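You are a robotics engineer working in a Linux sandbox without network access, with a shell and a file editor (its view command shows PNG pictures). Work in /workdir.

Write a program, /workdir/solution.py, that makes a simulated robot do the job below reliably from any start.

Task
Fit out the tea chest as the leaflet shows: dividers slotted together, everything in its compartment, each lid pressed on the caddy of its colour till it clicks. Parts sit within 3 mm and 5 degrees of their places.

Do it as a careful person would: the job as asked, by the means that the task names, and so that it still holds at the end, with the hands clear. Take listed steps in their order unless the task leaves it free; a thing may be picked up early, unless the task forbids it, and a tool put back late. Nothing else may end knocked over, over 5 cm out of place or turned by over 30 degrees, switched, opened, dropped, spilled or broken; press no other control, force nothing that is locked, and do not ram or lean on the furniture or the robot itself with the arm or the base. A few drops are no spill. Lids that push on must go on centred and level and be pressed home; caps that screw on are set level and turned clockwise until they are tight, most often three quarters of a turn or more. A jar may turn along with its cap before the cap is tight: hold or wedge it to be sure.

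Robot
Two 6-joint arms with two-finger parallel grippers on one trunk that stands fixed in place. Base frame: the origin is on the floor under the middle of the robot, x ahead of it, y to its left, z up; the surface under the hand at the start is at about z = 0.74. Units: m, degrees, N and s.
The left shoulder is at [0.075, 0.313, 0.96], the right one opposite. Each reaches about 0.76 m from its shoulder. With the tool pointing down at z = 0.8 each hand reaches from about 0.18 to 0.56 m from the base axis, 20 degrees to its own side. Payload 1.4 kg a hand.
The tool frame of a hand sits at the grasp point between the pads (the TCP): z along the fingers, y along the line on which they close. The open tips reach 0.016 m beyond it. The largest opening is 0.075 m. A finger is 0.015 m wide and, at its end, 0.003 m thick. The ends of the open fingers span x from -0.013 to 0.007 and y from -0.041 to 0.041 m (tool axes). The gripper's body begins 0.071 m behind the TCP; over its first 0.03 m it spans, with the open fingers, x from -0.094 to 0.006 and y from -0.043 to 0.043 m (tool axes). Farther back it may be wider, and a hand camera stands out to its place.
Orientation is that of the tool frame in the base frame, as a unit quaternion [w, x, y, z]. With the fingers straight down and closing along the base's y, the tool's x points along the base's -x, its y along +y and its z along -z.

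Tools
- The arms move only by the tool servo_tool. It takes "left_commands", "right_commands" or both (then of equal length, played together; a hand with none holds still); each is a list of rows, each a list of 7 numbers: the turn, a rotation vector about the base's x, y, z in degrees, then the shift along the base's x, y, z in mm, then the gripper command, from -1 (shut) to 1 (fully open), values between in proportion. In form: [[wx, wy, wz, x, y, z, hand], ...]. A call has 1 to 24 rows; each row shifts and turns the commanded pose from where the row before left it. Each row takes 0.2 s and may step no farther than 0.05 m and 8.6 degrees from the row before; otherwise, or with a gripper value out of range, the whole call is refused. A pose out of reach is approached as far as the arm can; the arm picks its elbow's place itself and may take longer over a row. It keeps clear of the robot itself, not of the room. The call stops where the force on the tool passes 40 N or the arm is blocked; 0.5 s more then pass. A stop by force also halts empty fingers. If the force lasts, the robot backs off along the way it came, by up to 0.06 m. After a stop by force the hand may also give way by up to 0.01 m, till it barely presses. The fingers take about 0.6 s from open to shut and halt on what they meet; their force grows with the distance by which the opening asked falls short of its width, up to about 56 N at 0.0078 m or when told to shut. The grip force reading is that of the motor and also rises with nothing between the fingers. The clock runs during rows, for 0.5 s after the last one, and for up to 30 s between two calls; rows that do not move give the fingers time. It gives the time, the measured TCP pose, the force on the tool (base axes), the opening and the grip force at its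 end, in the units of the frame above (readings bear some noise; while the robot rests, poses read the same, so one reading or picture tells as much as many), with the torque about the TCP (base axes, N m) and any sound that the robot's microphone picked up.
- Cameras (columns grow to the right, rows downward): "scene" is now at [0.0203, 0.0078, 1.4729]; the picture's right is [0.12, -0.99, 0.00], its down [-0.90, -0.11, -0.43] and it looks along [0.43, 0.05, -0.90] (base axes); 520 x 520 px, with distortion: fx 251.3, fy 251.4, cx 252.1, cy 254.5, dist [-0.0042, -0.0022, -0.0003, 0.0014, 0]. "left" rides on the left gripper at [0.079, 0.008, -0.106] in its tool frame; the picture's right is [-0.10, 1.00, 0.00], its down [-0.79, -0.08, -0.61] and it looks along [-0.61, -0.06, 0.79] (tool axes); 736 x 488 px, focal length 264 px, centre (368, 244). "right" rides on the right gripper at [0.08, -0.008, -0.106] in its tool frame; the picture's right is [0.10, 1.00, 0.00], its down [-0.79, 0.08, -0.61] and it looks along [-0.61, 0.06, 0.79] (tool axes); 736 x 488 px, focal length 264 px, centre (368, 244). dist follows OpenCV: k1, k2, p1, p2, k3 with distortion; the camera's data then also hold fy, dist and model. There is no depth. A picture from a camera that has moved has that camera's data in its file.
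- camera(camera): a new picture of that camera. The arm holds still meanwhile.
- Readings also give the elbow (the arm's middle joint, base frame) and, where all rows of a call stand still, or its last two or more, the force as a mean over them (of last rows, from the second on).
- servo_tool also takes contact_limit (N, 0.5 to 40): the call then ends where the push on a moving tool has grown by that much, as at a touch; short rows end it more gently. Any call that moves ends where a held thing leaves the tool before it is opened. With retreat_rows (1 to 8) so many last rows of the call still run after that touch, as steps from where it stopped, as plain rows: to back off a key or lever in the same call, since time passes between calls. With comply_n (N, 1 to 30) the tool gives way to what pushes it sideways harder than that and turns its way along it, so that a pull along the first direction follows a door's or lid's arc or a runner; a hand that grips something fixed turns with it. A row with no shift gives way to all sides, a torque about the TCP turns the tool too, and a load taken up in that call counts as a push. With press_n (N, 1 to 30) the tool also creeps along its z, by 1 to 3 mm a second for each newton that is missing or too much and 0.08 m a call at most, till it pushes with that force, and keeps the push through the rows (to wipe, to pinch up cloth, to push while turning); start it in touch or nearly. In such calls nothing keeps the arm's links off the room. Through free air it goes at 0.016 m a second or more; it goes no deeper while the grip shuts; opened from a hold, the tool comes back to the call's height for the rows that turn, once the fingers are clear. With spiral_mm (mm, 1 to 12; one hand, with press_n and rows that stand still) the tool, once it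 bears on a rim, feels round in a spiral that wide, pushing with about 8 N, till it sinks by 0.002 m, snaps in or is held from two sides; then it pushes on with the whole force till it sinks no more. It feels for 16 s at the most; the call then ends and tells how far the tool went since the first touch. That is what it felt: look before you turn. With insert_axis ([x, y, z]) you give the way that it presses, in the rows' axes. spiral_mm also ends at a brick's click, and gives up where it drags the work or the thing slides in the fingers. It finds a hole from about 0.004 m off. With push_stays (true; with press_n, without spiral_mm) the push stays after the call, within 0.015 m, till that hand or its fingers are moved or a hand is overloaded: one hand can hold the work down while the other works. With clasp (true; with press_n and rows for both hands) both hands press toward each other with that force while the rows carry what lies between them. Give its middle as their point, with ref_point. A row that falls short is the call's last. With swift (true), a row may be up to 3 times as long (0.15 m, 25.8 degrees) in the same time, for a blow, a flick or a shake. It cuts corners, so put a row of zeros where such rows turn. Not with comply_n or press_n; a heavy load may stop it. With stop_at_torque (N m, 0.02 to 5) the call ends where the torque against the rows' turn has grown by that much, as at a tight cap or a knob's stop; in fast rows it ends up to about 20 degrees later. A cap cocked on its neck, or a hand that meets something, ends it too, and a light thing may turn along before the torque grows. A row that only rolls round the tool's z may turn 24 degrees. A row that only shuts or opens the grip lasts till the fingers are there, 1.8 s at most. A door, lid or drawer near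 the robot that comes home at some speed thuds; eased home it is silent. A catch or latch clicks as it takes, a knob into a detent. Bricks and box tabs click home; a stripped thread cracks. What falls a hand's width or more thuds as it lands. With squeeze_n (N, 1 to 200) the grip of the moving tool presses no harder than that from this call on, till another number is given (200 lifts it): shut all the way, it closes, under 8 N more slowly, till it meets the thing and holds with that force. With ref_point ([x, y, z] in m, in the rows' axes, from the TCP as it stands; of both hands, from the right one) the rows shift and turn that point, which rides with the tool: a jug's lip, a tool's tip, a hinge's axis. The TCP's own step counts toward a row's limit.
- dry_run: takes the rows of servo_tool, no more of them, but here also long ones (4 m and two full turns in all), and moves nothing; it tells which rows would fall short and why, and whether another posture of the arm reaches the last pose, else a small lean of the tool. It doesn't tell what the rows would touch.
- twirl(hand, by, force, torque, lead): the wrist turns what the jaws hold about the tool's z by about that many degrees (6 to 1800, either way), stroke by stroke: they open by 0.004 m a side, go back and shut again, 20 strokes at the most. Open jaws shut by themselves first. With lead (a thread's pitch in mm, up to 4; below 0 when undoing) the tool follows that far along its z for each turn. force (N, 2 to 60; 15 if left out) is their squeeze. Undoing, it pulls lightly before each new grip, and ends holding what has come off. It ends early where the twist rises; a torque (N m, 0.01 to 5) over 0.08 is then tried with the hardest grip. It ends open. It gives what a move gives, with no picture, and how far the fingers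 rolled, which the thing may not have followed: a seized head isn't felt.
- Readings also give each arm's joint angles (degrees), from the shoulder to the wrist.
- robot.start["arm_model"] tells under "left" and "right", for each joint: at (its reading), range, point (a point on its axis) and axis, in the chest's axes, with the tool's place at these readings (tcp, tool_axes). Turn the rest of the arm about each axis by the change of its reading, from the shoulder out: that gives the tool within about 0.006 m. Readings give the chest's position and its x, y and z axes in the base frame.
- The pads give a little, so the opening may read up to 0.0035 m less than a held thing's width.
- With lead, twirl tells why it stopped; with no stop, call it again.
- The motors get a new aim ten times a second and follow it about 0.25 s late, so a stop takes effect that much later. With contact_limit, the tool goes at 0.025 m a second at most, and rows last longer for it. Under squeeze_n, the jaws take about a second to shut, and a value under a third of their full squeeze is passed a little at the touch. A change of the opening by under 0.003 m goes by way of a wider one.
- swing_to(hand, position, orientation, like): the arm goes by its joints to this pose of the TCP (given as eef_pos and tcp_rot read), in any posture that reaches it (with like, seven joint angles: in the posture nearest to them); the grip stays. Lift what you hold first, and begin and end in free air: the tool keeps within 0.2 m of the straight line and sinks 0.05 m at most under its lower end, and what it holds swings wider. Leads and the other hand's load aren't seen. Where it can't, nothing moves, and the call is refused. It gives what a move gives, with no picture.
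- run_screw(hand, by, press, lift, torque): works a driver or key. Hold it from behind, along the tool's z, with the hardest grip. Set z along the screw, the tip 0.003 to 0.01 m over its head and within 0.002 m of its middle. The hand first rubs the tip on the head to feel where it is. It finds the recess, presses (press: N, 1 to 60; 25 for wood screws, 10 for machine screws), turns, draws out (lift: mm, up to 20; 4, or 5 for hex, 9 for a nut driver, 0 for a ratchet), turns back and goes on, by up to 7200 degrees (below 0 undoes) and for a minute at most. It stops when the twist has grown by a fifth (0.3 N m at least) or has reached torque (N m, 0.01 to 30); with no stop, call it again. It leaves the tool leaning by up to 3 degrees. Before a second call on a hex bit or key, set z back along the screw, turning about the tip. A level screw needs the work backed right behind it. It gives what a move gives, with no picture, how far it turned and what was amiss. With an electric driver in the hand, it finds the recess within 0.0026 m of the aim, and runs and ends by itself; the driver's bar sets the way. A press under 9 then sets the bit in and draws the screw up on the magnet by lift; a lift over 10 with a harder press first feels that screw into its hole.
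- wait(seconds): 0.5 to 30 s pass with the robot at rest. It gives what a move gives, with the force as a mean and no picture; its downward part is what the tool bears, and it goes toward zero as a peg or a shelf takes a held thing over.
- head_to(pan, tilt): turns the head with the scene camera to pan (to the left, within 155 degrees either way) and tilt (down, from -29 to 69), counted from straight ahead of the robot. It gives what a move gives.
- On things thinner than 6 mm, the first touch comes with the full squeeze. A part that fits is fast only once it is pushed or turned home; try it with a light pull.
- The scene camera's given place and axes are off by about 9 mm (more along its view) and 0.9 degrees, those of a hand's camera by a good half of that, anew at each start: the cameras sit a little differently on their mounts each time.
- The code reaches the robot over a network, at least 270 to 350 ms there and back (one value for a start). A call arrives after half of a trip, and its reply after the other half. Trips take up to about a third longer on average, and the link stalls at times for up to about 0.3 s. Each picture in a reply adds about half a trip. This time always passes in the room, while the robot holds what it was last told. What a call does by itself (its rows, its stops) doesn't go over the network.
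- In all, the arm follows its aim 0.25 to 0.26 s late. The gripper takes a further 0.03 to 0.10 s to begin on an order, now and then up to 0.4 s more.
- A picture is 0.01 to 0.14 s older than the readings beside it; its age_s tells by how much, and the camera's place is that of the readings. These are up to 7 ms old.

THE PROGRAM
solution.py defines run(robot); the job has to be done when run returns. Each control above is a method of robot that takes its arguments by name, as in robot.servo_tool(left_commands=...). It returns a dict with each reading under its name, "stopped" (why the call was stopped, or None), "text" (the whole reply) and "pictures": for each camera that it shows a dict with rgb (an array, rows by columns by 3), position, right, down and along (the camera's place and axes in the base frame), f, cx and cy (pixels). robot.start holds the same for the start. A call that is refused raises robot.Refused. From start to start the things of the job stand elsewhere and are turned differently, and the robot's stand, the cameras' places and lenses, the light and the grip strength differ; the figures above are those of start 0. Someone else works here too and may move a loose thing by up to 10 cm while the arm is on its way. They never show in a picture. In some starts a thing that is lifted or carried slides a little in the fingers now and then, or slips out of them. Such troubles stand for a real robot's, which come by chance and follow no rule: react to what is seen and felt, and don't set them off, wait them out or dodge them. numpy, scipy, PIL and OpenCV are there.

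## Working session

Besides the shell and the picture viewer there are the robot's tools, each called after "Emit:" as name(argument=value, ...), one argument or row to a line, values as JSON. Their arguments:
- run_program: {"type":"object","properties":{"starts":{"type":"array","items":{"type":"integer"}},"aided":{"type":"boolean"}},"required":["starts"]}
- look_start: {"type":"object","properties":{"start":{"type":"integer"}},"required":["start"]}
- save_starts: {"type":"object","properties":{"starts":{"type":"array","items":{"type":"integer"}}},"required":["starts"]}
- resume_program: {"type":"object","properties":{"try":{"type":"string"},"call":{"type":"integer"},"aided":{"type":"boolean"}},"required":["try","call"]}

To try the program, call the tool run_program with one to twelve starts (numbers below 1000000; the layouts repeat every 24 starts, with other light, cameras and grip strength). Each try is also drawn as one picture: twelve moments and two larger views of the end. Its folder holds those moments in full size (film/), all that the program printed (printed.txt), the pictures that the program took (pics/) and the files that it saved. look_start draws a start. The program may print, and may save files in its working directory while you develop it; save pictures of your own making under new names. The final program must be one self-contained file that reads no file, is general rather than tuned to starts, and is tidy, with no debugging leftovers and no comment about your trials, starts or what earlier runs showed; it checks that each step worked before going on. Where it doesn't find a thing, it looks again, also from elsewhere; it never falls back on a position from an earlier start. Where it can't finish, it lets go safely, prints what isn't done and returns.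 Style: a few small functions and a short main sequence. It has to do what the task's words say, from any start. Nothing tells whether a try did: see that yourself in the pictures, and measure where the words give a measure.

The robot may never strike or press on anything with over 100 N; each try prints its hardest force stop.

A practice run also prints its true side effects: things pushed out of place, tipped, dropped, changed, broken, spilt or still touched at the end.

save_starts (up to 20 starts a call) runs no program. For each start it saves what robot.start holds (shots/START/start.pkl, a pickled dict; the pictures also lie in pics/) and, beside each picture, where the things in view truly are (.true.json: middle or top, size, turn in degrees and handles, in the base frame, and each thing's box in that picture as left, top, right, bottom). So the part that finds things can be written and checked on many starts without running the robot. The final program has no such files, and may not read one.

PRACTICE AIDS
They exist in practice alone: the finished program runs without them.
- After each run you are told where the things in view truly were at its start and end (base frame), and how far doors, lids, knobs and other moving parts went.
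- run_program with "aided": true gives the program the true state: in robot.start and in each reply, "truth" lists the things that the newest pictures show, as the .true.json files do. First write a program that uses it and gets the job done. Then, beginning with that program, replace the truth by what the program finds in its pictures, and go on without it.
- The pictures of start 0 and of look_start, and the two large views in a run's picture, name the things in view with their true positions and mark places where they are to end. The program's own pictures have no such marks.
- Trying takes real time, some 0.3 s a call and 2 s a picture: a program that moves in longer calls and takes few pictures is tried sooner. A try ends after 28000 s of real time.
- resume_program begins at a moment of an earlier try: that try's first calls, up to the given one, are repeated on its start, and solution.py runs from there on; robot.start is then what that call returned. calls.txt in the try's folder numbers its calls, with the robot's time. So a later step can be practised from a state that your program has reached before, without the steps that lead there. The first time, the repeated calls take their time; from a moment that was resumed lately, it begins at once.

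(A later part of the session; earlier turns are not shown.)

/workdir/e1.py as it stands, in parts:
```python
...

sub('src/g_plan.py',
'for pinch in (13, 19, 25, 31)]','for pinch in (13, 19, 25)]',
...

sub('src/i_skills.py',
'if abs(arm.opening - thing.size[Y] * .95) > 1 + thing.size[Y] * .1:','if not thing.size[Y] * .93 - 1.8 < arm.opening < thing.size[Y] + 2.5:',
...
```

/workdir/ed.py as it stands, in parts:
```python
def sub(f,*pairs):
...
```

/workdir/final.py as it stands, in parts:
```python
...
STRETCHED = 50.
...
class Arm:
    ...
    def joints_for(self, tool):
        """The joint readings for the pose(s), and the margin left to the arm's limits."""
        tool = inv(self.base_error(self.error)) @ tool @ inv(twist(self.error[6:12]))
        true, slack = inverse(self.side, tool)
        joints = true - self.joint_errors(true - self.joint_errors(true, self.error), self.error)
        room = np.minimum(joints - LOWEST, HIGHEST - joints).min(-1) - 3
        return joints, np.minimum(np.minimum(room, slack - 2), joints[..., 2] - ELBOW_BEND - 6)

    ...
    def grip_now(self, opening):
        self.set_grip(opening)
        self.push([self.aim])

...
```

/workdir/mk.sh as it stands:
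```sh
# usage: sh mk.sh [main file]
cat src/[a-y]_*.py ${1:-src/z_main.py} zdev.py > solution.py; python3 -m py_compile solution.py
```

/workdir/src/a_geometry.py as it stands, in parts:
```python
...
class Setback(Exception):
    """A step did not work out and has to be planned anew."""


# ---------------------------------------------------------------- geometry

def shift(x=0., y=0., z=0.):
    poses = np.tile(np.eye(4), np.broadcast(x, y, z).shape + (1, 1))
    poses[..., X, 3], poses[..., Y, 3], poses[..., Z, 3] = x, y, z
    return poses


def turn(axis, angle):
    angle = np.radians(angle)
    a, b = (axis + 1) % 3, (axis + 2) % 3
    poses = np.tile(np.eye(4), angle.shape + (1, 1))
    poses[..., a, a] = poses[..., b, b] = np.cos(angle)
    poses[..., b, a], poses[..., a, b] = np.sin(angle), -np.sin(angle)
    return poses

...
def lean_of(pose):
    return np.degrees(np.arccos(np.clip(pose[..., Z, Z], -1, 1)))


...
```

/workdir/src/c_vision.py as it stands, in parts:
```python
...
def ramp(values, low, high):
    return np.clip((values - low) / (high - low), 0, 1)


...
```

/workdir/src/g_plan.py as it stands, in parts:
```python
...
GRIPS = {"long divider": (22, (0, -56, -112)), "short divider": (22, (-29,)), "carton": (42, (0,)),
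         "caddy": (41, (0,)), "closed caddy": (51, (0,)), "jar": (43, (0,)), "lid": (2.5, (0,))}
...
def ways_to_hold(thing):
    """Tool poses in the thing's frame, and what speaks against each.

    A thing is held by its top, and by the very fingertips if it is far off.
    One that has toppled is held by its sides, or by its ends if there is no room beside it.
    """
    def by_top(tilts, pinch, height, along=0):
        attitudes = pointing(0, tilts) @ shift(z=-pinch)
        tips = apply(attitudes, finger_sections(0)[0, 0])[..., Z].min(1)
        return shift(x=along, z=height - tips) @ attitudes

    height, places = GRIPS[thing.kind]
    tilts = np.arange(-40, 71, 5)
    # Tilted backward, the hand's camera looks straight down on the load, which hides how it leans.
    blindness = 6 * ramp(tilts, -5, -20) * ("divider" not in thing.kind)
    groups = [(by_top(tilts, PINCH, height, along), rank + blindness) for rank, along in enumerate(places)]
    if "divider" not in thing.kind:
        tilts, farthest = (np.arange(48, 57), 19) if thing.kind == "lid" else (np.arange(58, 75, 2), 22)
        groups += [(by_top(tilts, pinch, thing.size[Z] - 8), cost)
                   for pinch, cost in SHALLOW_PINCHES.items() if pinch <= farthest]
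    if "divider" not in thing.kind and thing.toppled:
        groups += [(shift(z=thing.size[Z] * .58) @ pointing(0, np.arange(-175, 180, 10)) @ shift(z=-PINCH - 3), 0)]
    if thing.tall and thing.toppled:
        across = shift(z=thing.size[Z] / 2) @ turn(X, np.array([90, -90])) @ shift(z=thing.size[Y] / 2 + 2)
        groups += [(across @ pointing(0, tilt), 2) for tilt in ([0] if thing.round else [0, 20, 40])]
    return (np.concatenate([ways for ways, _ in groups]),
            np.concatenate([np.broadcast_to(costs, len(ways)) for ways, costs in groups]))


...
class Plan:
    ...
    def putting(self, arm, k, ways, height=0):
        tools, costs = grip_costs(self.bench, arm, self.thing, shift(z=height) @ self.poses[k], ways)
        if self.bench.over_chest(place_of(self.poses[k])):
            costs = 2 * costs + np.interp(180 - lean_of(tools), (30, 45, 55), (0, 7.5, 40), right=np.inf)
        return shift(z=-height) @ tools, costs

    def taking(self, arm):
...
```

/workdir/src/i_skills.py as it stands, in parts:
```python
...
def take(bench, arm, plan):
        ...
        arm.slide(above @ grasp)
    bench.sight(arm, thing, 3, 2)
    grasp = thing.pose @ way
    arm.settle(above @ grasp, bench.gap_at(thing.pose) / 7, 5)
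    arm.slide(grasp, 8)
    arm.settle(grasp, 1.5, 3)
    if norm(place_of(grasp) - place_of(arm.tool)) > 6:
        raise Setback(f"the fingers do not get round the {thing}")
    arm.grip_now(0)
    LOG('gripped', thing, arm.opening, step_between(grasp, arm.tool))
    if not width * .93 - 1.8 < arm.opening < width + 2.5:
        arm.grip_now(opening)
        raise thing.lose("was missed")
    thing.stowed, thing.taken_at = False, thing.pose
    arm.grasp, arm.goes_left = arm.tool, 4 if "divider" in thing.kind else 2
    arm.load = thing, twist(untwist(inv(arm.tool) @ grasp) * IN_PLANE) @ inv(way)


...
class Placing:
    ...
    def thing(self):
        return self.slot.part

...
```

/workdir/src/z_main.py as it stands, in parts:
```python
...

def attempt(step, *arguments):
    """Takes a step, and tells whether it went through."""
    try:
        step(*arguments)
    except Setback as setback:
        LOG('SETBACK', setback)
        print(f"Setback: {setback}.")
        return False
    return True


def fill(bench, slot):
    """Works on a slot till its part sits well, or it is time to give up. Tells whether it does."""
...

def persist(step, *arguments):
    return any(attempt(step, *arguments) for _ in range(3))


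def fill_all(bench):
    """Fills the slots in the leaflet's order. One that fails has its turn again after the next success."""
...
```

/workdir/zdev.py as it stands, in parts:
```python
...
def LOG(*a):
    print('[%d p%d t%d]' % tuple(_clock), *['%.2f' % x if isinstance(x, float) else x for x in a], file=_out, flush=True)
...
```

```bash
cd /workdir; cp -r src old/src_033; python3 - <<'E'
from ed import sub
sub('src/z_main.py','''def attempt(step, *arguments):
    """Takes a step, and tells whether it went through."""
    try:
        step(*arguments)
    except Setback as setback:
        LOG('SETBACK', setback)
        print(f"Setback: {setback}.")
        return False
    return True


''','','''def persist(step, *arguments):
    return any(attempt(step, *arguments) for _ in range(3))


''','')
sub('src/a_geometry.py','''    """A step did not work out and has to be planned anew."""

''','''    """A step did not work out and has to be planned anew."""


def attempt(step, *arguments):
    """Takes a step, and tells whether it went through."""
    try:
        step(*arguments)
    except Setback as setback:
        LOG('SETBACK', setback)
        print(f"Setback: {setback}.")
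        return False
    return True


def persist(step, *arguments):
    return any(attempt(step, *arguments) for _ in range(3))

''')
sub('src/i_skills.py','''    arm.grip_now(0)
''','''    persist(arm.grip_now, 0)
''')
sub('src/g_plan.py','''    height, places = GRIPS[thing.kind]
''','''    height, places = GRIPS[thing.kind]
    # A lid that lies aslant rests on a mat's edge, which the fingertips have to clear.
    height += 3 * (thing.kind == "lid" and 5 < lean_of(thing.pose) < 30)
''','''            costs = 2 * costs + np.interp(180 - lean_of(tools), (30, 45, 55), (0, 7.5, 40), right=np.inf)
''','''            costs = 2 * costs + np.interp(180 - lean_of(tools), (30, 45, 55), (0, 7.5, 40), right=np.inf)
            costs += 8 * ramp(arm.joints_for(tools)[0][:, 2], STRETCHED - 5, STRETCHED - 20)
''')
E
sh mk.sh; cat src/a_geometry.py src/b_shapes.py
```

```text
"""Fits out the tea chest: dividers, caddies, lids, then the jars and the carton.

Lengths are in mm, angles in degrees, and a pose is a 4 x 4 matrix in the base frame.
The arms' readings are only roughly true, so each arm is first calibrated against the
chest, and every grasp and placement is then aimed from pictures of the hand cameras.
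"""
import contextlib
import copy
import itertools

import cv2
import numpy as np
from scipy.optimize import least_squares
from scipy.spatial.transform import Rotation

cv2.setNumThreads(1)
X, Y, Z = 0, 1, 2
RANDOM = np.random.default_rng(1)


class Setback(Exception):
    """A step did not work out and has to be planned anew."""


def attempt(step, *arguments):
    """Takes a step, and tells whether it went through."""
    try:
        step(*arguments)
    except Setback as setback:
        LOG('SETBACK', setback)
        print(f"Setback: {setback}.")
        return False
    return True


def persist(step, *arguments):
    return any(attempt(step, *arguments) for _ in range(3))


# ---------------------------------------------------------------- geometry

def shift(x=0., y=0., z=0.):
    poses = np.tile(np.eye(4), np.broadcast(x, y, z).shape + (1, 1))
    poses[..., X, 3], poses[..., Y, 3], poses[..., Z, 3] = x, y, z
    return poses


def turn(axis, angle):
    angle = np.radians(angle)
    a, b = (axis + 1) % 3, (axis + 2) % 3
    poses = np.tile(np.eye(4), angle.shape + (1, 1))
    poses[..., a, a] = poses[..., b, b] = np.cos(angle)
    poses[..., b, a], poses[..., a, b] = np.sin(angle), -np.sin(angle)
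    return poses


def twist(vector):
    """The pose(s) of a shift and a rotation vector, given as six numbers."""
    vector = np.array(vector, float)
    poses = shift(*vector[..., :3].T)
    poses[..., :3, :3] = Rotation.from_rotvec(vector[..., 3:], degrees=True).as_matrix()
    return poses


def untwist(pose):
    rotation = Rotation.from_matrix(pose[..., :3, :3]).as_rotvec(degrees=True)
    return np.concatenate([pose[..., :3, 3], rotation], -1)


def inv(pose):
    return np.linalg.inv(pose)


def norm(vectors):
    return np.sqrt(np.einsum("...i,...i", vectors, vectors))


def unit(vectors):
    return vectors / np.maximum(norm(vectors), 1e-9)[..., None]


def place_of(pose):
    return pose[..., :3, 3]


def rotate(pose, vectors):
    return vectors @ np.swapaxes(pose[..., :3, :3], -1, -2)


def apply(pose, points):
    """Points in the frame of one pose, or of each of many, as seen from outside."""
    return rotate(pose, points) + (pose[..., None, :3, 3] if pose.ndim > 2 else pose[:3, 3])


def step_between(a, b):
    """The shift and the rotation vector, in base axes, that lead from pose a to pose b."""
    return np.concatenate([place_of(b) - place_of(a), untwist(b @ inv(a))[..., 3:]], -1)


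def stepped(pose, step):
    return shift(*(place_of(pose) + step[:3])) @ twist([0, 0, 0, *step[3:]]) \
        @ shift(*-place_of(pose)) @ pose


def heading_of(pose):
    return np.degrees(np.arctan2(pose[..., Y, X], pose[..., X, X]))


def lean_of(pose):
    return np.degrees(np.arccos(np.clip(pose[..., Z, Z], -1, 1)))


def grid(*axes):
    """All combinations of the values, as one flat array for each axis."""
    return [values.ravel() for values in np.meshgrid(*axes, indexing="ij")]


def pointing(heading, tilt):
    """The tool's attitude with the fingers tilted from straight down toward a heading."""
    return turn(Z, heading) @ turn(Y, 180. - np.asarray(tilt))


# ---------------------------------------------------------------- kinematics

LOWEST = np.array([-148., -88, 2, -88, 2, -118])
HIGHEST = np.array([173., 118, 175, 85, 178, 118])
UPPER_ARM, FOREARM, WRIST = 264., np.hypot(60, 245), 74.
ELBOW_BEND = np.degrees(np.arctan2(60, 245))
HAND = (44., 0., 166.3)


def shoulder(side):
    return np.array([60., 300. * side, 960.])


def elbow(side, joints):
    q = np.moveaxis(joints, -1, 0)
    return (shift(*shoulder(side)) @ turn(Z, -side * q[0]) @ shift(x=20)
            @ turn(Y, q[1]) @ shift(z=UPPER_ARM) @ turn(Y, q[2]))


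def forward(side, joints):
    q = np.moveaxis(joints, -1, 0)
    return (elbow(side, joints) @ shift(-60, 0, 245) @ turn(Y, q[3]) @ shift(z=WRIST)
            @ turn(X, -side * q[4]) @ turn(Y, q[5]) @ turn(X, 90. * side) @ shift(*HAND))


def skeleton(side, joints):
    """Points inside the forearm and the hand."""
    forearm = np.array([(0., 0, 0)] + [(-60, 0, z) for z in (60, 120, 180, 245)])
    hand = np.array([(-44., 0, -210), (-44, 0, -166), (-44, 0, -125), (60, 0, -112),
                     (-60, 0, -80), (-20, 0, -70), (-5, 0, -15)])
    return np.concatenate([apply(elbow(side, joints), forearm), apply(forward(side, joints), hand)], -2)


def arm_gap(side, joints, other_joints):
    """How near an arm comes to the other one, in each of its postures."""
    return norm(skeleton(side, joints)[..., None, :] - skeleton(-side, other_joints)).min((-1, -2))


def inverse(side, tool):
    """Joint angles for the tool pose(s), and by how many mm the arm could stretch farther."""
    wrist = place_of(tool @ inv(shift(*HAND))) - shoulder(side)
    bearing = np.degrees(np.arctan2(wrist[..., Y], wrist[..., X]))
    m = turn(Z, -bearing) @ tool @ turn(X, -90. * side)
    pitch = np.arctan2(-side * m[..., 0, 1], -side * m[..., 2, 1]) % (2 * np.pi)
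    swing = np.arccos(np.clip(m[..., 1, 1], -1, 1))
    roll = np.arctan2(-side * m[..., 1, 0], side * m[..., 1, 2])
    out = norm(wrist[..., :2]) - 20 - WRIST * np.sin(pitch)
    up = wrist[..., Z] - WRIST * np.cos(pitch)
    span = np.hypot(out, up)
    cosine = (span ** 2 - UPPER_ARM ** 2 - FOREARM ** 2) / (2 * UPPER_ARM * FOREARM)
    bend = np.arccos(np.clip(cosine, -1, 1))
    lift = np.arctan2(out, up) - np.arctan2(FOREARM * np.sin(bend),
                                            UPPER_ARM + FOREARM * np.cos(bend))
    bend += np.radians(ELBOW_BEND)
    rest = np.degrees([lift, bend, pitch - lift - bend, swing, roll])
    return np.stack([-side * bearing, *rest], -1), UPPER_ARM + FOREARM - span


def jacobian(side, joints):
    """The tool's shift and turn for one degree of each joint, as columns."""
    return step_between(forward(side, joints), forward(side, joints + .01 * np.eye(6))).T / .01


# ---------------------------------------------------------------- shapes

# Colours as hue, its spread, and the ranges of saturation and of brightness (table = 1).
COLOURS = {
    "brown": (25, 9, (.17, .8), (.04, .85)), "wood": (44, 6, (.35, 1.15), (.15, 1.6)),
    "green": (136, 22, (.3, 9), (.08, 9)), "yellow": (55, 7, (.85, 9), (.15, 9)),
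    "red": (4, 9, (.55, 9), (.15, 9)), "blue": (211, 16, (.35, 9), (.08, 9)),
    "purple": (280, 18, (.25, 9), (.08, 9)), "pink": (-24, 13, (.2, .75), (.2, 9)),
    "amber": (41, 7, (.95, 9), (.15, 9)), "dark": (0, 999, (-1, .6), (-1, .33)),
    "white": (0, 999, (-1, .2), (.4, 9)), "honey": (39, 6, (.5, 9), (.15, 9)),
    "grey": (0, 999, (-1, .45), (-1, .52)),
}
EDGE_STEP = 3.
CIRCLE = turn(Z, np.arange(0, 360, 8))[:, :3, X]


def samples(points, along, outward, colour):
    """Edge samples as rows: point, direction, the side facing out, and the colour inside."""
    rows = np.empty((len(points), 10))
    rows[:, :3], rows[:, 3:6], rows[:, 6:9] = points, along, outward
    rows[:, 9] = list(COLOURS).index(colour) if colour else -1
    return [rows]


def line(start, end, outward, colour=None, step=EDGE_STEP):
    span = np.subtract(end, start)
    count = int(np.clip(norm(span) / step, 2, 50))
    return samples(start + np.outer((np.arange(count) + .5) / count, span), unit(span), outward, colour)


def box_edges(eye, low, high, colour):
    """The edges of a box that show from the eye; those of its outline bear its colour."""
    corners, edges = np.array([low, high], float), []
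    for along, i, j in itertools.product(range(3), (0, 1), (0, 1)):
        a, b = (along + 1) % 3, (along + 2) % 3
        ends, outward = corners.copy(), np.zeros(3)
        ends[:, a], ends[:, b] = corners[i, a], corners[j, b]
        outward[a], outward[b] = 2 * i - 1, 2 * j - 1
        ray = eye - ends.mean(0)
        widths = (ray * outward)[[a, b]] * (corners[1] - corners[0])[[b, a]] / (ray @ ray)
        if widths.min() > .012:
            edges += line(*ends, outward, step=2 * EDGE_STEP)
        elif widths.max() > 0 > widths.min():
            edges += line(*ends, outward, colour)
    return edges


def rim_edges(eye, radius, height, up, colour, cap=None, flat=True):
    """The circle that ends a cylinder at its top (up = 1) or foot; if flat, an end face shows."""
    points, along = CIRCLE * radius + [0, 0, height], np.cross([0, 0, 1], CIRCLE)
    near = np.sum((eye - points) * CIRCLE, 1) > 0
    if not flat or (eye[Z] - height) * up <= 0:
        return samples(points[near], along[near], (0, 0, up), colour)
    return (samples(points[near], along[near], CIRCLE[near], None if cap == colour else cap)
            + samples(points[~near], along[~near], CIRCLE[~near], cap))


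def wall_edges(eye, radius, low, high, colour):
    """The two straight outlines of a cylinder."""
    if norm(eye[:2]) < 1.2 * radius:
        return []
    edges, spread = [], np.arccos(radius / norm(eye[:2]))
    for angle in np.arctan2(eye[Y], eye[X]) + np.array([spread, -spread]):
        radial = np.array([np.cos(angle), np.sin(angle), 0])
        edges += line(radial * radius + [0, 0, low], radial * radius + [0, 0, high], radial, colour)
    return edges


def chest_edges(eye, colour):
    edges = box_edges(eye, (-64.85, -149, 0), (64.85, 149, 45.2), colour)
    if -65 - eye[X] > .25 * norm(eye) ** 2 / 200:
        corners = np.array([(-65.6, y, z) for y, z in ((-40, 11.6), (40, 11.6), (40, 34.7), (-40, 34.7))])
        for start, end in zip(corners, np.roll(corners, 1, 0)):
            edges += line(start, end, (start + end) / 2 - corners.mean(0), "wood")
    return edges


def long_edges(eye, colour):
    return box_edges(eye, (-141.5, -2, 0), (141.5, 2, 38), colour)


def short_edges(eye, colour):
    return box_edges(eye, (-57.5, -2, 0), (57.5, 2, 38), colour)


def carton_edges(eye, colour):
    return box_edges(eye, (-23.3, -23.3, 0), (23.3, 23.3, 57.8), colour)


def lid_edges(eye, colour):
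    return (wall_edges(eye, 23.75, 0, 15, colour) + rim_edges(eye, 23.7, -.6, -1, colour, colour)
            + rim_edges(eye, 23.15, 15.3, 1, colour, colour))


def tin_edges(eye, colour):
    """A caddy's body, with the label round its waist."""
    return (rim_edges(eye, 22.9, 1.2, -1, colour) + wall_edges(eye, 23, 1, 10, colour)
            + rim_edges(eye, 23, 11.65, 1, colour, flat=False) + wall_edges(eye, 23, 12, 33, None)
            + rim_edges(eye, 23, 33.45, -1, colour, flat=False) + wall_edges(eye, 23, 34, 48, colour))


def caddy_edges(eye, colour):
    return (tin_edges(eye, colour) + rim_edges(eye, 23, 48.8, 1, colour, flat=False)
            + wall_edges(eye, 21.5, 50, 58, None) + rim_edges(eye, 19.65, 59.5, 1, None, "dark"))


def closed_caddy_edges(eye, colour):
    return (tin_edges(eye, colour) + wall_edges(eye, 23.75, 50, 65, colour)
            + rim_edges(eye, 23.15, 65.3, 1, colour, colour))


def jar_edges(eye, colour):
    body, cap, top, label, radius, crown = colour, colour, colour, [], 20.35, (19.85, 57.1)
    if colour == "amber":
        body, cap, top, radius, crown = "honey", "dark", "grey", 20, (19.35, 57.4)
        label = rim_edges(eye, 21.2, 11.9, 1, body, flat=False) + rim_edges(eye, 21.2, 30.2, -1, body, flat=False)
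    return (rim_edges(eye, 21, 1.2, -1, body, body) + wall_edges(eye, 21.2, 1, 11, body) + label
            + wall_edges(eye, 21.2, 12, 30, None) + wall_edges(eye, 21.2, 31, 41, body)
            + rim_edges(eye, radius, 45.3, -1, cap, flat=False) + wall_edges(eye, radius, 46, 56, cap)
            + rim_edges(eye, *crown, 1, top, top))


# Each kind's edges, its size, and whether it is round. Its origin is the middle of its foot.
KINDS = {
    "chest": (chest_edges, (130, 298, 45), False),
    "long divider": (long_edges, (283, 4, 38), False),
    "short divider": (short_edges, (115, 4, 38), False),
    "carton": (carton_edges, (47, 47, 58), False),
    "caddy": (caddy_edges, (46, 46, 60), True),
    "lid": (lid_edges, (48, 48, 16), True),
    "closed caddy": (closed_caddy_edges, (48, 48, 66), True),
    "jar": (jar_edges, (42, 42, 58), True),
}

# A finger's cross-sections: place along the tool's z, back edge along x, thickness.
FINGER = np.array([(16, -3, 2.9), (0, -17, 5.7), (-10.6, -28, 7.6), (-36, -53, 18.3),
                   (-46.5, -71, 22.6), (-58, -94, 23.5), (-70, -94, 24)])
FINGER_FRONT = 6.9
FULL_OPENING = 75.


def finger_sections(opening):
    """The corners of both fingers' cross-sections, as [finger, section, corner, xyz]."""
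    return np.array([[[(x, side * (opening / 2 + y), z)
                       for x in (FINGER_FRONT, back) for y in (0, thickness)]
                      for z, back, thickness in FINGER] for side in (-1, 1)])


def finger_edges(opening):
    """The fingers' outlines as their own camera sees them."""
    edges = []
    for side, finger in zip((-1, 1), finger_sections(opening)):
        edges += line(finger[0, 1], finger[2, 1], (0, side, 0), "dark", 2)
        edges += line(finger[2, 1], finger[4, 1], (0, side, 0), "dark")
        edges += line((-14.5, side * opening / 2, 3), (-46, side * (opening / 2 + 2.2), -28),
                      (0, -side, 0), "dark")
    return edges


def hand_points(opening):
    """Points on the fingers, the gripper's body, the wrist and the camera, in the tool frame."""
    sections = finger_sections(opening)
    tips = [sections[:, 0] + share * (sections[:, 1] - sections[:, 0]) for share in (.3, .6)]
    sections = np.concatenate([np.stack(tips, 1), sections, (sections[:, 2:3] + sections[:, 3:4]) / 2], 1)
    middles = (sections[:, :, :2] + sections[:, :, 2:]) / 2
    body = grid((-94, -44, 7), (-44, 0, 44), (-71, -100))
    wrist = grid((-76, -12), (-32, 32), (-150, -200))
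    camera = grid([66], (-22, 22), (-98, -128)), grid([94], (-22, 0, 22), (-98, -113, -128))
    return np.vstack([sections.reshape(-1, 3), middles.reshape(-1, 3), *map(np.transpose, (body, wrist, *camera))])


def hand_solids(tool, opening):
    """Boxes that hold a hand, to tell what it hides and where another hand cannot go."""
    boxes = [((-44, 0, -86), (51, 45, 17)), ((-44, 0, -170), (34, 34, 70)), ((45, 0, -116), (50, 22, 18))]
    for (tip, _, _), (root, back, thickness) in zip(FINGER[:-1], FINGER[1:]):
        boxes += [(((FINGER_FRONT + back) / 2, side * (opening + thickness) / 2, (tip + root) / 2),
                   ((FINGER_FRONT - back) / 2, thickness / 2, (tip - root) / 2)) for side in (-1, 1)]
    return [(tool @ shift(*at), np.array(half), False) for at, half in boxes]
```

```bash
cd /workdir; cat src/c_vision.py
```

```text
# ---------------------------------------------------------------- vision

class Thing:
    def __init__(self, kind, colour, pose=None):
        self.kind, self.colour, self.pose = kind, colour, pose
        self.stowed, self.last_seen, self.searches, self.taken_at = False, None, 0, None
        self.size, self.round = np.array(KINDS[kind][1], float), KINDS[kind][2]
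        self.tall = self.size[Z] > 50

    def __str__(self):
        return f"{self.colour} {self.kind}"

    def lose(self, reason):
        """Notes that the thing has to be looked for. Returns the setback that this is."""
        if self.pose is not None:
            self.last_seen, self.searches = place_of(self.middle()), 0
        self.pose, self.stowed = None, False
        return Setback(f"the {self} {reason}")

    @property
    def toppled(self):
        return lean_of(self.pose) > 45

    def edges(self, eye):
        return KINDS[self.kind][0](eye, self.colour)

    def middle(self, pose=None):
        return (self.pose if pose is None else pose) @ shift(z=self.size[Z] / 2)

    def corners(self, pose=None):
        """The corners of the box around it, and the middles of the box's long edges."""
        points = np.transpose(grid((-.5, 0, .5), (-.5, .5), (0, 1))) * self.size
        return apply(self.pose if pose is None else pose, points)

    def bottom(self, pose):
        """The height of its lowest point."""
        half, up = self.size / 2, abs(pose[Z, :3])
        depth = half[Z] * up[Z] + half[X] * norm(up[:2]) if self.round else half @ up
        return self.middle(pose)[Z, 3] - depth

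    def solids(self, pose=None):
        """The boxes or cylinders it is made of: middle pose, half size, whether round."""
        middle = self.middle(pose)
        if self.kind != "chest":
            return [(middle, self.size / 2, self.round)]
        walls = [((x, 0, 0), (5.5, 149, 22.5)) for x in (-59.5, 59.5)]
        walls += [((0, y, 0), (65, 5.5, 22.5)) for y in (-143.5, 143.5)]
        return [(middle @ shift(*at), np.array(half), False) for at, half in walls]


def hidden(eye, points, solids):
    """Which points one of the solids hides from the eye; one that holds the eye does not."""
    if not solids:
        return np.zeros(len(points), bool)
    middles, halves, is_round = map(np.array, zip(*solids))
    local = apply(inv(middles), eye[None])[:, 0]
    inward = inv(middles @ turn(Z, is_round * np.degrees(np.arctan2(local[:, Y], local[:, X]))))
    origin = np.moveaxis(apply(inward, points), -1, 0)
    ray = np.moveaxis(apply(inward, eye[None]), -1, 0) - origin + 1e-6
    centre, half = -origin / ray, halves.T[..., None] / abs(ray)
    first, last = (centre - half).max(0), (centre + half).min(0)
    return ((np.maximum(first, 1.5 / norm(points - eye)) < last) & (last < 1)).any(0)


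def ramp(values, low, high):
    return np.clip((values - low) / (high - low), 0, 1)


def alignment(edges, normals):
    """How well samples of an edge map run across the normals, from -1 to 1."""
    x, y = np.moveaxis(normals, -1, 0)
    return (edges[..., 0] * (x * x - y * y) + edges[..., 1] * 2 * x * y) / (x * x + y * y + 1e-6)


class View:
    """A picture with its camera's pose; colours are counted relative to the table's white."""

    def __init__(self, picture, pose, white):
        self.pose, self.focal = pose, picture["f"]
        self.centre = np.array([picture["cx"], picture["cy"]]) - .5
        self.rgb, self.white = picture["rgb"], white
        self.covered = np.zeros(self.rgb.shape[:2], np.uint8)
        self.maps, self.sketches = None, {}

    def patch(self, pixels=((0, 0), (9999, 9999)), margin=0):
        """The part of the picture around the pixels. Only a patch keeps maps, which are large."""
        if self.maps is not None:
            return self
        size = np.array(self.covered.shape[::-1])
        left, top = corner = np.clip(np.min(pixels, 0) - margin, 0, size - 8).astype(int)
        right, bottom = np.clip(np.max(pixels, 0) + margin, corner + 8, size).astype(int)
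        patch = copy.copy(self)
        patch.rgb, patch.covered = self.rgb[top:bottom, left:right], self.covered[top:bottom, left:right]
        patch.centre, patch.maps = self.centre - corner, {}
        return patch

    def sketch(self, name):
        """A small blurred copy of the named map."""
        if not self.sketches:
            patch = self.patch()
            self.sketches = {key: patch.map(key, 3)[::4, ::4].copy() for key in (*COLOURS, "edges", "curls", "blank")}
        return self.sketches[name]

    def glimpse(self, name, points):
        return self.sample(self.sketch(name), self.project(points) / 4)

    def white_discs(self, middles, radius):
        """How much each of the points looks like the middle of a level white disc."""
        rims = self.project(CIRCLE[::5] * radius, shift(*middles.T))
        normals = (np.roll(rims, 1, 1) - np.roll(rims, -1, 1))[..., ::-1] * np.float32([1, -1])
        return alignment(self.sample(self.sketch("edges"), rims / 4), normals).mean(1) * self.glimpse("blank", middles)

    def project(self, points, poses=np.eye(4)):
        """The pixels of the points, which are given in the frame of a pose or of each of many."""
        seen = (inv(self.pose) @ poses).astype(np.float32)
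        x, y, z = np.moveaxis(seen[..., :3, :3] @ np.float32(points).T + seen[..., :3, 3:], -2, 0)
        scale = self.focal / np.maximum(z, 1)
        return np.stack([np.clip(along * scale + np.float32(centre), -2000, 3000)
                         for along, centre in zip((x, y), self.centre)], -1)

    @staticmethod
    def sample(image, pixels, outside=0.):
        where = pixels.reshape(-1, pixels.shape[-2], 2).astype(np.float32)
        values = cv2.remap(image, where, None, cv2.INTER_LINEAR, borderValue=(outside,) * 4)
        return values.reshape(pixels.shape[:-1] + image.shape[2:])

    def shows(self, pixels):
        return self.sample(self.covered, pixels, 255) == 0

    def cover(self, tool, opening, margin=5):
        """Marks the pixels that the camera's own hand takes up."""
        sections = finger_sections(opening)
        parts = [finger[k:k + 2].reshape(-1, 3) for finger in sections for k in range(len(FINGER) - 1)]
        parts.append(np.transpose(grid((-94, 6), (-44, 44), (-63, -125))))
        mask = np.zeros(self.covered.shape, np.uint8)
        for corners in parts:
            pixels = np.round(self.project(corners, tool)).astype(np.int32)
            cv2.fillConvexPoly(mask, cv2.convexHull(pixels), 255)
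        self.covered = cv2.dilate(mask, np.ones((margin, margin), np.uint8))

    def uncovered(self):
        view = copy.copy(self)
        view.covered = np.zeros_like(self.covered)
        return view

    def map(self, name, blur=0):
        """How much each pixel has the named colour, or else the picture's edges, curls or blanks."""
        if (name, blur) not in self.maps:
            if blur:
                result = cv2.GaussianBlur(self.map(name), (0, 0), blur)
            else:
                result = self.colour_map(*COLOURS[name]) if name in COLOURS else getattr(self, name)()
                result[self.covered > 0] *= name == "smooth"
            self.maps[name, blur] = result
        return self.maps[name, blur]

    def smooth(self):
        return cv2.GaussianBlur(self.rgb / np.float32(self.white), (0, 0), .7)

    def edges(self):
        """The direction of each pixel's edge, as the cosine and sine of twice its angle."""
        smooth = np.log(cv2.GaussianBlur(self.map("smooth"), (0, 0), .6) + .06)
        gx, gy = (cv2.Sobel(smooth, -1, *order, scale=1 / 8) for order in ((1, 0), (0, 1)))
        xx, yy, xy = (cv2.transform(a * b, np.ones((1, 3))) for a, b in ((gx, gx), (gy, gy), (gx, gy)))
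        return np.dstack([xx - yy, 2 * xy]) / (xx + yy + 6e-4)[..., None]

    def curls(self):
        """Where white things have edges that run in many directions."""
        busy = cv2.GaussianBlur(norm(self.map("edges")), (0, 0), 6) - norm(self.map("edges", 6))
        return 3 * busy * self.map("white", 6) ** 2

    def blank(self):
        """Where white things have no edges."""
        return self.map("white") * (1 - norm(self.map("edges")))

    def colour_map(self, hue, spread, saturation, brightness):
        if "hue" not in self.maps:
            red, green, blue = cv2.split(np.log(self.map("smooth") + .04))
            strength, angle = cv2.cartToPolar(red - (green + blue) / 2, (green - blue) * .866)
            self.maps["hue"] = np.degrees(angle), strength, np.exp(cv2.max(red, cv2.max(green, blue))) - .04
        angle, strength, value = self.maps["hue"]
        off = np.abs(angle - hue % 360)
        result = ramp(np.minimum(off, 360 - off), 2 * spread, spread)
        for measure, (low, high) in ((strength, saturation), (value, brightness)):
            result *= ramp(measure, low - .2 * abs(low), low + .2 * abs(low)) * ramp(measure, 1.2 * high, .8 * high)
        return result


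class Outline:
    """The edge samples of a shape at a pose, without those that solids hide from the camera."""

    def __init__(self, view, edges_of, pose, solids=()):
        eye = apply(inv(pose), place_of(view.pose))
        points, along, outward, colours = np.split(np.vstack([np.empty((0, 10)), *edges_of(eye)]), [3, 6, 9], 1)
        across = unit(np.cross(along, points - eye))
        across *= np.where(np.sum(across * outward, 1) < 0, -1, 1)[:, None]
        keep = ~hidden(place_of(view.pose), apply(pose, points), solids)
        keep &= norm(np.cross(along, unit(points - eye))) > .25
        self.total, self.points, self.colours = len(points), points[keep], colours[keep, 0]
        self.across = (across * norm(points - eye)[:, None] / view.focal)[keep]

    def thin(self, count):
        step = len(self.points) // count + 1
        self.points, self.colours, self.across = self.points[::step], self.colours[::step], self.across[::step]
        self.total /= step

    def groups(self):
        return [(name, self.colours == k) for k, name in enumerate(COLOURS) if k in self.colours]

    def rough_score(self, view, poses, blur):
        """How well the blurred picture bears out each of many poses."""
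        inner, outer = (view.project(self.points + side * blur * self.across, poses)
                        for side in (-1, 1))
        score = alignment(view.sample(view.map("edges", blur * .6), (inner + outer) / 2), outer - inner).sum(-1)
        for colour, group in self.groups():
            image = view.map(colour, blur * .6)
            contrast = view.sample(image, inner[:, group]) - view.sample(image, outer[:, group])
            score += contrast.sum(-1) * (.3 if colour in ("white", "grey", "dark") else 1.5)
        return score / self.total

    def match(self, view, pose, reach):
        """Looks across each sample for an edge. Gives its normal, offset, weight and colour."""
        pixels = view.project(self.points, pose)
        normals = unit(view.project(self.points + self.across, pose) - pixels)
        offsets = np.arange(-reach - 1, reach + 1.1, .5)
        track = pixels[:, None] + normals[:, None] * offsets[:, None]
        aside = normals[:, None, ::-1] * [-1.2, 1.2]
        strips = np.array([view.sample(view.map("smooth"), track + k * aside) for k in (-1, 0, 1)])
        profile = strips.mean(0)
        slope = norm(profile[:, 2:] - profile[:, :-2])
        slant = norm(strips[2] - strips[0])[:, 2:-2] / 2.4
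        left, here, right = slope[:, :-2], slope[:, 1:-1], slope[:, 2:]
        strength = here / (profile[:, 2:-2].mean(-1) + .15)
        merit = (here >= left) * (here > right) * (here > 2 * slant) * ramp(strength, .012, .03)
        merit *= strength / (strength + .1) * np.exp(-.5 * (offsets[2:-2] / reach) ** 2)
        tint = np.full(len(pixels), np.nan)
        for colour, group in self.groups():
            inner, outer = (view.sample(view.map(colour), track[group, 2:-2] + k * normals[group, None])
                            for k in (-2, 2))
            merit[group] *= .6 / reach + np.clip(inner - outer, 0, 1)
            tint[group] = inner[:, inner.shape[1] // 2]
        at = np.arange(len(pixels)), merit.argmax(1)
        bulge = np.maximum(2 * here[at] - left[at] - right[at], 1e-6)
        offset = offsets[2:-2][at[1]] + .25 * (right[at] - left[at]) / bulge
        clear = view.shows(track)
        middle = len(offsets) // 2
        shown = clear[:, middle - 4:middle + 5].all(1)
        weight = shown * clear[at[0], at[1] + 2] * (merit[at] > 0) * np.maximum(ramp(strength[at], 0, .08), .3)
        if reach > 4:
            weight *= np.where(np.isnan(tint), .1, ramp(merit[at], 0, .3))
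        return pixels, normals, np.where(weight > 0, offset, 0), weight, shown, tint


class Fit:
    """Fits a shape's edges to a picture.

    The shape may shift and turn about the pivot by about the six numbers of the spread.
    The result has the pose, the share of the samples that show, and the share of these that
    lie on an edge (support) and have their colour (tint).
    """

    def __init__(self, view, edges_of, start, pivot, spread, solids=()):
        self.edges_of, self.solids = edges_of, solids
        self.pivot, self.lever = pivot, inv(pivot) @ start
        self.pose, self.offset, self.prior = start, np.zeros(6), np.diag(spread)
        self.shown = self.support = self.tint = self.quality = 0.
        outline = Outline(view, edges_of, start, solids)
        if len(outline.points) < 8:
            return
        pixels = view.project(outline.points, start)
        swing = view.project(outline.points, self.pose_at(self.prior)) - pixels
        swing = np.median(norm(swing), 1).max()
        self.view = view.patch(pixels, 25 + 2.5 * swing)
        self.search(outline, swing)
        for reach in (20, 14, 8, 4, 3, 2, 2):
            if reach <= max(4, min(1.5 * swing, np.linalg.eigvalsh(np.cov(pixels.T))[0] ** .5 / 2)):
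                self.refine(reach)

    def pose_at(self, offsets):
        return self.pivot @ twist(offsets) @ self.lever

    def found(self):
        """Whether the shape shows where it was expected to be."""
        return self.shown > .1 and self.support > np.interp(self.tint, (.05, .2, .6), (.7, .48, .4))

    def search(self, outline, swing):
        outline.thin(70)
        random, best = np.random.default_rng(0), np.zeros((1, 6))
        for count, width in ((800, 1.2), (350, .3), (200, .12)):
            offsets = best[np.arange(count) % len(best)] + random.normal(size=(count, 6)) @ self.prior * width
            offsets = np.vstack([best, offsets])
            blur = 6 if swing * width > 18 else 3 if swing * width > 5 else 1.5
            score = outline.rough_score(self.view, self.pose_at(offsets), blur)
            best = offsets[np.argsort(.004 * norm(offsets @ inv(self.prior)) ** 2 - score)[:10]]
        self.offset, self.pose = best[0], self.pose_at(best[0])

    def refine(self, reach):
        outline = Outline(self.view, self.edges_of, self.pose, self.solids)
        if len(outline.points) < 8:
            return
        pixels, normals, found, weight, shown, tint = outline.match(self.view, self.pose, reach)
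        stiffness = inv(self.prior.T @ self.prior)
        for _ in range(4):
            poses = self.pose_at(self.offset + .1 * np.eye(7, 6))
            moved = np.sum((self.view.project(outline.points, poses) - pixels) * normals, -1)
            miss, slopes = found - moved[6], (moved[:6] - moved[6]) / .1
            trust = weight / (1 + (miss / (reach * .2)) ** 2) / (reach * .3) ** 2
            information = (slopes * trust) @ slopes.T + stiffness
            pull = slopes @ (trust * miss) - stiffness @ self.offset
            self.offset = self.offset + np.linalg.solve(information, pull)
        self.pose = self.pose_at(self.offset)
        self.shown = shown.sum() / outline.total
        self.support = np.sum((weight > 0) & (abs(miss) < .8)) / max(shown.sum(), 12)
        tint = tint[shown & ~np.isnan(tint)]
        self.tint = tint.sum() / max(len(tint), 4)
        self.quality = self.support * (.3 + .7 * ramp(self.tint, .1, .6))
        self.debug = (pixels - self.view.centre, normals, found, weight, shown, miss)
```

```bash
cd /workdir; cat src/e_survey.py src/f_detect.py
```

```text
# ---------------------------------------------------------------- getting to know the place

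def find_chest(robot):
    """The chest, roughly, as the scene camera sees it."""
    picture = robot.camera(camera="scene")["pictures"]["scene"]
    view = View(picture, camera_pose(picture), white_of(picture["rgb"])).patch()
    chest = Thing("chest", "brown")
    fits = [Fit(view, chest.edges, start, start, (60, 60, 8, 1, 1, 5))
            for start in shift(*grid((430, 570), (-150, 0, 150)), TABLE)]
    best = max(fits, key=lambda fit: fit.quality)
    LOG('scene chest', untwist(best.pose), best.quality)
    if best.quality < .4:
        raise Setback("the chest is not to be seen")
    chest.pose = shift(*best.pose[:2, 3], TABLE) @ turn(Z, heading_of(best.pose))
    return chest


def vantages(arm, chest, lowest=CRUISE + 10):
    """Many tool poses that the arm reaches, well above the table and short of the leaflet."""
    bearing, out, height, aim, tilt, roll = RANDOM.uniform(
        (-75, 200, lowest + 15, -100, -20, -15), (40, 600, 1030, 100, 50, 15), (6000, 6)).T
    tools = (shift(*shoulder(arm.side)[:2], height) @ turn(Z, arm.side * bearing) @ shift(x=out)
             @ pointing(aim, tilt) @ turn(X, roll))
    tools = tools[arm.joints_for(tools)[1] > 6]
    points = apply(tools, hand_points(FULL_OPENING)[::3])
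    middle = place_of(chest.pose)
    return tools[(points[..., Z].min(1) > lowest) & (points[..., X].min(1) > 150)
                 & (points[..., X].max(1) < middle[X] + 130)
                 & (abs(points[..., Y] - middle[Y]).max(1) < 530)
                 & ((points[..., Y] * arm.side).min(1) > -150)]


def in_sight(arm, tools, points, margin=15):
    """For each tool pose, which points the open hand's camera would show."""
    picture = arm.robot.start["pictures"][arm.name]
    view = View(picture, np.eye(4), 1.)
    view.cover(inv(arm.mount), FULL_OPENING, 2 * margin)
    view.covered[:margin] = view.covered[:, :margin] = view.covered[:, -margin:] = 255
    return view.shows(view.project(points, inv(tools @ arm.mount)))


def find_fingers(arm, view):
    """Sets the camera's place on the hand by the look of the fingers."""
    start = view.pose @ inv(arm.given_mount)
    fit = Fit(view.uncovered(), lambda eye: finger_edges(arm.opening), start, view.pose, (5, 5, 6, .4, .4, .4))
    LOG('fingers', arm.name, fit.offset, fit.support)
    return fit.support, inv(fit.pose) @ view.pose


def adjust(arms, chest, sightings):
    """Finds the arms' errors and the chest's pose that best explain where it was seen."""
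    size = len(ERROR_SPREAD)
    first = np.array([*chest.pose[:2, 3], heading_of(chest.pose)])

    def unpack(values):
        x, y, heading = first + values[-3:]
        return values[:-3].reshape(-1, size), shift(x, y, TABLE) @ turn(Z, heading)

    def misses(values):
        errors, pose = unpack(values)
        result = [(errors / ERROR_SPREAD).ravel(), values[-3:] / [30, 30, 5]]
        for arm, error in zip(arms, errors):
            if sightings[arm]:
                joints, seen = map(np.array, zip(*sightings[arm]))
                miss = untwist(inv(arm.tool_at(joints, error)) @ pose @ inv(arm.mount @ seen))
                miss = miss / [1.5, 1.5, 1.5, .3, .3, .3]
                result.append((miss / (1 + (miss / 3) ** 2) ** .25).ravel())
        return np.concatenate(result)

    solution = least_squares(misses, np.concatenate([arm.error for arm in arms] + [np.zeros(3)]))
    errors, chest.pose = unpack(solution.x)
    for arm, error in zip(arms, errors):
        arm.error = error


def calibrate(arms, chest):
    """Shows each hand's camera the chest from several postures. Returns the pictures."""
    sightings, views = {arm: [] for arm in arms}, []
    corners = np.transpose(grid((-65, 0, 65), (-149, -75, 0, 75, 149), (0, 45)))
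    for arm in arms:
        visited, mounts = [], []
        while len(sightings[arm]) < 6 and len(visited) < 10:
            tools = vantages(arm, chest, CRUISE + (10 if len(sightings[arm]) > 1 else 40))
            shown = in_sight(arm, tools, apply(chest.pose, corners), 25).mean(1)
            distance = norm(place_of(tools @ arm.mount) - place_of(chest.pose))
            joints = arm.joints_for(tools)[0]
            novelty = np.min([norm((joints - other) * [2, 2, 2, 1.5, 1, .5])
                              for other in visited or [joints]], 0)
            choice = np.argmax(np.minimum(novelty, 110) + 500 * shown - np.maximum(distance, 300) * .8)
            visited.append(joints[choice])
            arm.travel(tools[choice])
            view = arm.look()
            mounts.append(find_fingers(arm, view))
            arm.mount = max(mounts, key=lambda mount: mount[0])[1]
            view.pose = arm.tool @ arm.mount
            view.cover(arm.tool, arm.opening)
            turns = 4.5 if len(sightings[arm]) < 2 else 2
            fit = Fit(view, chest.edges, chest.pose, view.pose, (12, 12, 12, turns, turns, turns))
            fit = Fit(view, chest.edges, fit.pose, fit.pose, (6, 6, 10, 3, 3, 3))
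            views.append(view)
            if fit.quality > .7 and fit.shown > .6:
                sightings[arm].append((arm.joints, inv(view.pose) @ fit.pose))
                adjust(arms, chest, sightings)
                LOG('calib', arm.name, shown[choice], distance[choice], fit.quality, fit.shown)
        LOG('error', arm.name, arm.error, place_of(arm.mount) - place_of(arm.given_mount), untwist(chest.pose))
        if len(sightings[arm]) < 4:
            raise Setback(f"the {arm.name} camera does not make out the chest")
        arm.park()
    for view in views:
        view.pose = view.arm.tool_at(view.joints) @ view.arm.mount
    return views


def survey(arms, chest, spots, views=()):
    """Takes pictures until each of the spots has been seen twice from near by."""
    def coverage(arm, tools):
        rays = place_of(tools @ arm.mount)[:, None] - spots
        steepness = unit(rays)[..., Z]
        return (in_sight(arm, tools, spots) * ramp(norm(rays), 520, 340)
                * ramp(steepness, .4, .65) * ramp(steepness, 1.02, .94))

    views = list(views)
    wanted = np.full(len(spots), 1.7)
    for view in views:
        wanted -= coverage(view.arm, view.arm.tool_at(view.joints[None]))[0]
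    for arm in arms:
        own = (spots[:, Y] - chest.pose[Y, 3] / 2) * arm.side > 0
        if not own.any():
            continue
        tools = vantages(arm, chest)
        offered = coverage(arm, tools) * own
        for _ in range(6):
            effort = norm(arm.joints_for(tools)[0] - arm.joints) * 2e-4 * own.sum()
            gain = np.minimum(offered, np.maximum(wanted, 0)).sum(1) - effort
            choice = np.argmax(gain)
            LOG('survey', arm.name, gain[choice], np.maximum(wanted, 0)[own].sum())
            if gain[choice] < .015 * own.sum():
                break
            arm.travel(tools[choice])
            views.append(arm.look())
            wanted -= coverage(arm, tools[choice:choice + 1])[0]
            offered[norm(place_of(tools) - place_of(tools[choice])) < 50] = 0
        arm.park()
    return views


def table_spots(chest):
    x, y = grid(np.arange(-215, 300, 35), np.arange(-525, 526, 35))
    spots = np.stack([x, y, np.full(len(x), 30)], 1)
    return spots[(x < 200) | (abs(y) > 190)] + place_of(chest.pose)


# ---------------------------------------------------------------- finding things

SURE = .66


def solids_of(things, but=()):
    return [solid for thing in things if thing.pose is not None and thing not in but
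            for solid in thing.solids()]


def distances(points, solids):
    """About how far each point is from the nearest of the solids; below zero inside."""
    columns = np.ascontiguousarray(points.reshape(-1, 3).T)
    nearest = np.full(columns.shape[1], 1e3)
    for middle, half, is_round in solids:
        x, y, z = abs(middle[:3, :3].T @ (columns - middle[:3, 3:]))
        aside = np.sqrt(x * x + y * y) - half[X] if is_round else np.maximum(x - half[X], y - half[Y])
        nearest = np.minimum(nearest, np.maximum(aside, z - half[Z]))
    return nearest.reshape(points.shape[:-1])


def clearness(view, points):
    """How good a look the view has at each point."""
    rays = place_of(view.pose) - points
    return (view.shows(view.project(points)) * ramp(norm(rays), 750, 200) ** 2
            * ramp(unit(rays)[..., Z], .2, .6))


def likeness(view, thing, spots):
    """How much the view looks as if the thing stood round each of the spots."""
    top = spots + [0, 0, thing.size[Z] * .36]
    if thing.kind == "caddy":
        wall = spots + unit((place_of(view.pose) - spots) * [1, 1, 0]) * thing.size[X] / 2
        return view.glimpse(thing.colour, wall) * (.4 + 2 * view.glimpse("dark", top))
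    if thing.colour == "white":
        return view.glimpse("curls", spots) + 6.5 * view.white_discs(top, thing.size[X] / 2 - 1)
    return view.glimpse(thing.colour, spots)


def likely_spots(views, thing, floors):
    """The spots over the floors where the views agree best on the thing's looks."""
    spots = floors + [0, 0, thing.size[Z] * .6]
    votes, weights = 0, .15
    for view in views:
        weight = clearness(view, spots)
        votes, weights = votes + weight * likeness(view, thing, spots), weights + weight
    votes, best = votes / weights, []
    while votes.max() > .04 and len(best) < 60:
        best.append(spots[np.argmax(votes)])
        votes[norm((spots - best[-1]) * [1, 1, 2]) < 30] = 0
    return best


def rests(thing, toppled):
    """The attitudes in which a thing may rest, each with the height of its middle."""
    width, depth, height = thing.size
    if not toppled:
        headings = [0] if thing.round else np.arange(0, 90 if width == depth else 180, 30)
        return [(turn(Z, heading), height / 2) for heading in headings]
    lying = [(turn(Z, heading) @ turn(X, 90), depth / 2) for heading in np.arange(0, 360, 30)]
    return lying + [(turn(X, 180), height / 2)] * (thing.kind == "lid")


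def in_rack(thing, pose):
    """An upright divider stands in a rack on a mat; pictures tell little of its height."""
    return "divider" in thing.kind and lean_of(pose) < 10


def fit_thing(view, thing, pose, slack, lean, solids, heading=None, height=4):
    """Fits a thing that may have shifted by the slack and leant by the angle from the pose."""
    heading = heading or lean
    if in_rack(thing, pose):
        pose, lean, height = shift(*pose[:2, 3], TABLE + MAT) @ turn(Z, heading_of(pose)), .2, .5
    pivot = shift(*place_of(thing.middle(pose))) @ turn(Z, heading_of(pose))
    return Fit(view, thing.edges, pose, pivot, (*np.broadcast_to(slack, 2), height, lean, lean, heading), solids)


def refit(view, thing, pose, slack, solids, height=4):
    """Fits a thing anew. It counts as upright unless a lean fits clearly better."""
    leaning = fit_thing(view, thing, pose, slack, 1.5 if "divider" in thing.kind else 4, solids, height=height)
    if lean_of(pose) > 45 or "divider" in thing.kind:
        return leaning
    top = place_of(pose @ shift(z=thing.size[Z] * .75))
    level = shift(*top) @ turn(Z, heading_of(pose)) @ shift(z=-thing.size[Z] * .75)
    upright = fit_thing(view, thing, level, slack, .4, solids, 4, height)
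    return max(upright, leaning, key=lambda fit: fit.quality + .06 * (fit is upright))


def best_views(views, points, solids, count=3):
    merits = [np.mean(clearness(view, points) * ~hidden(place_of(view.pose), points, solids)) for view in views]
    return [views[k] for k in np.argsort(merits)[::-1][:count] if merits[k] > .04]


def overlaps(thing, pose, solids):
    return distances(place_of(thing.middle(pose)), solids) < min(thing.size) / 2 * (thing.kind != "lid")


def examine(views, thing, spot, toppled, solids):
    """The pose near a spot that fits the thing best, and how well the clearest views agree."""
    slack = (14 + max(thing.size[X] - 50, 0) / 3, 14)
    starts = [shift(*spot) @ shift(z=height - thing.size[Z] * .6) @ attitude @ shift(z=-thing.size[Z] / 2)
              for attitude, height in rests(thing, toppled)]
    best = None, 0
    for view in best_views(views, spot + CIRCLE[::5] * max(thing.size) * .6, solids, 2):
        patch = view.patch(view.project(spot + CIRCLE * (max(thing.size) + 25)), 30)
        fits = [fit_thing(patch, thing, start, slack, 6, solids, 12) for start in starts]
        fits = [fit for fit in fits if not overlaps(thing, fit.pose, solids)]
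        for fit in sorted(fits, key=lambda fit: -fit.quality * fit.shown ** .3)[:2]:
            if fit.quality < .3:
                continue
            checks = [refit(other, thing, fit.pose, (slack[X] - 11, 3), solids, 3)
                      for other in best_views(views, thing.corners(fit.pose), solids)]
            quality = np.average([check.quality for check in checks] + [0],
                                 weights=[check.shown for check in checks] + [.15])
            if quality > best[1]:
                best = max(checks, key=lambda check: check.quality * check.shown).pose, quality
        if best[1] > SURE:
            break
    return best


def detect(views, things, wanted, floors):
    """Looks in the views for the wanted things, large and sure ones first, and sets their poses."""
    spots, results = {}, {}

    def best_find(thing, least, toppled):
        solids = solids_of(things)
        if str(thing) not in spots:
            spots[str(thing)] = likely_spots(views, thing, floors)
        free = [spot for spot in spots[str(thing)] if distances(spot, solids) > thing.size[Z] / 5]
        best = None, least - .15 * (thing.kind == "long divider")
        for spot in free[:2 if least == SURE and toppled else 7]:
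            key = str(thing), toppled, *spot
            if key not in results or results[key][1] and overlaps(thing, results[key][0], solids):
                results[key] = examine(views, thing, spot, toppled, solids)
                LOG('examine', thing, toppled, spot, results[key][1], '' if results[key][0] is None else untwist(thing.middle(results[key][0])))
            if results[key][1] > best[1] and not overlaps(thing, results[key][0], solids):
                best = results[key]
            if best[1] > SURE:
                break
        return best

    groups = [list(group) for _, group in itertools.groupby(wanted, lambda thing: max(thing.size[X], 50))]
    for least, toppled, group in itertools.product((SURE, .54, .42), (False, True), groups):
        for _ in group:
            finds = [(thing, *best_find(thing, least, toppled)) for thing in group if thing.pose is None
                     and (not toppled or thing.tall or thing.last_seen is not None)]
            finds = [find for find in finds if find[1] is not None]
            if finds:
                thing, thing.pose, _ = max(finds, key=lambda find: find[2] - .1 * (find[0].colour == "white"))


def table_floor(bounds):
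    """Points on the table where a thing may lie, on a mat or not."""
    low, high = np.minimum(bounds[:, :2] + [[15, 35], [-35, -35]], 860)
    return np.transpose(grid(np.linspace(low[X], high[X], 115), np.linspace(low[Y], high[Y], 210), [TABLE + MAT / 2]))


def chest_floors(chest):
    """Points on the chest and on the parts in it, where a dropped thing may come to lie."""
    return apply(chest.pose, np.transpose(grid(np.arange(-60, 61, 5), np.arange(-145, 146, 5), (46, 65))))


def table_bounds(views, chest):
    """The lowest and the highest corner of the room over the table, found by its pale top."""
    bounds = np.array([place_of(chest.pose)] * 2) + [[0, 0, 0], [0, 0, 1000]]
    for end, axis in itertools.product((0, 1), (X, Y)):
        out, aside = grid(np.arange(170, 800, 4), np.arange(-150, 151, 50) * (3 - 2 * axis))
        points = place_of(chest.pose) + np.transpose([out * (2 * end - 1), aside]) @ np.eye(3)[[axis, 1 - axis]]
        weights = np.array([clearness(view, points) for view in views])
        pale = np.sum(weights * [view.glimpse("white", points) for view in views], 0)
        excess = (2 * pale - weights.sum(0) - .01) / (weights.sum(0) + .01)
        bounds[end, axis] += (2 * end - 1) * (170 + 4 * np.argmax(np.cumsum(excess.reshape(-1, 7).sum(1))))
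    return bounds
```

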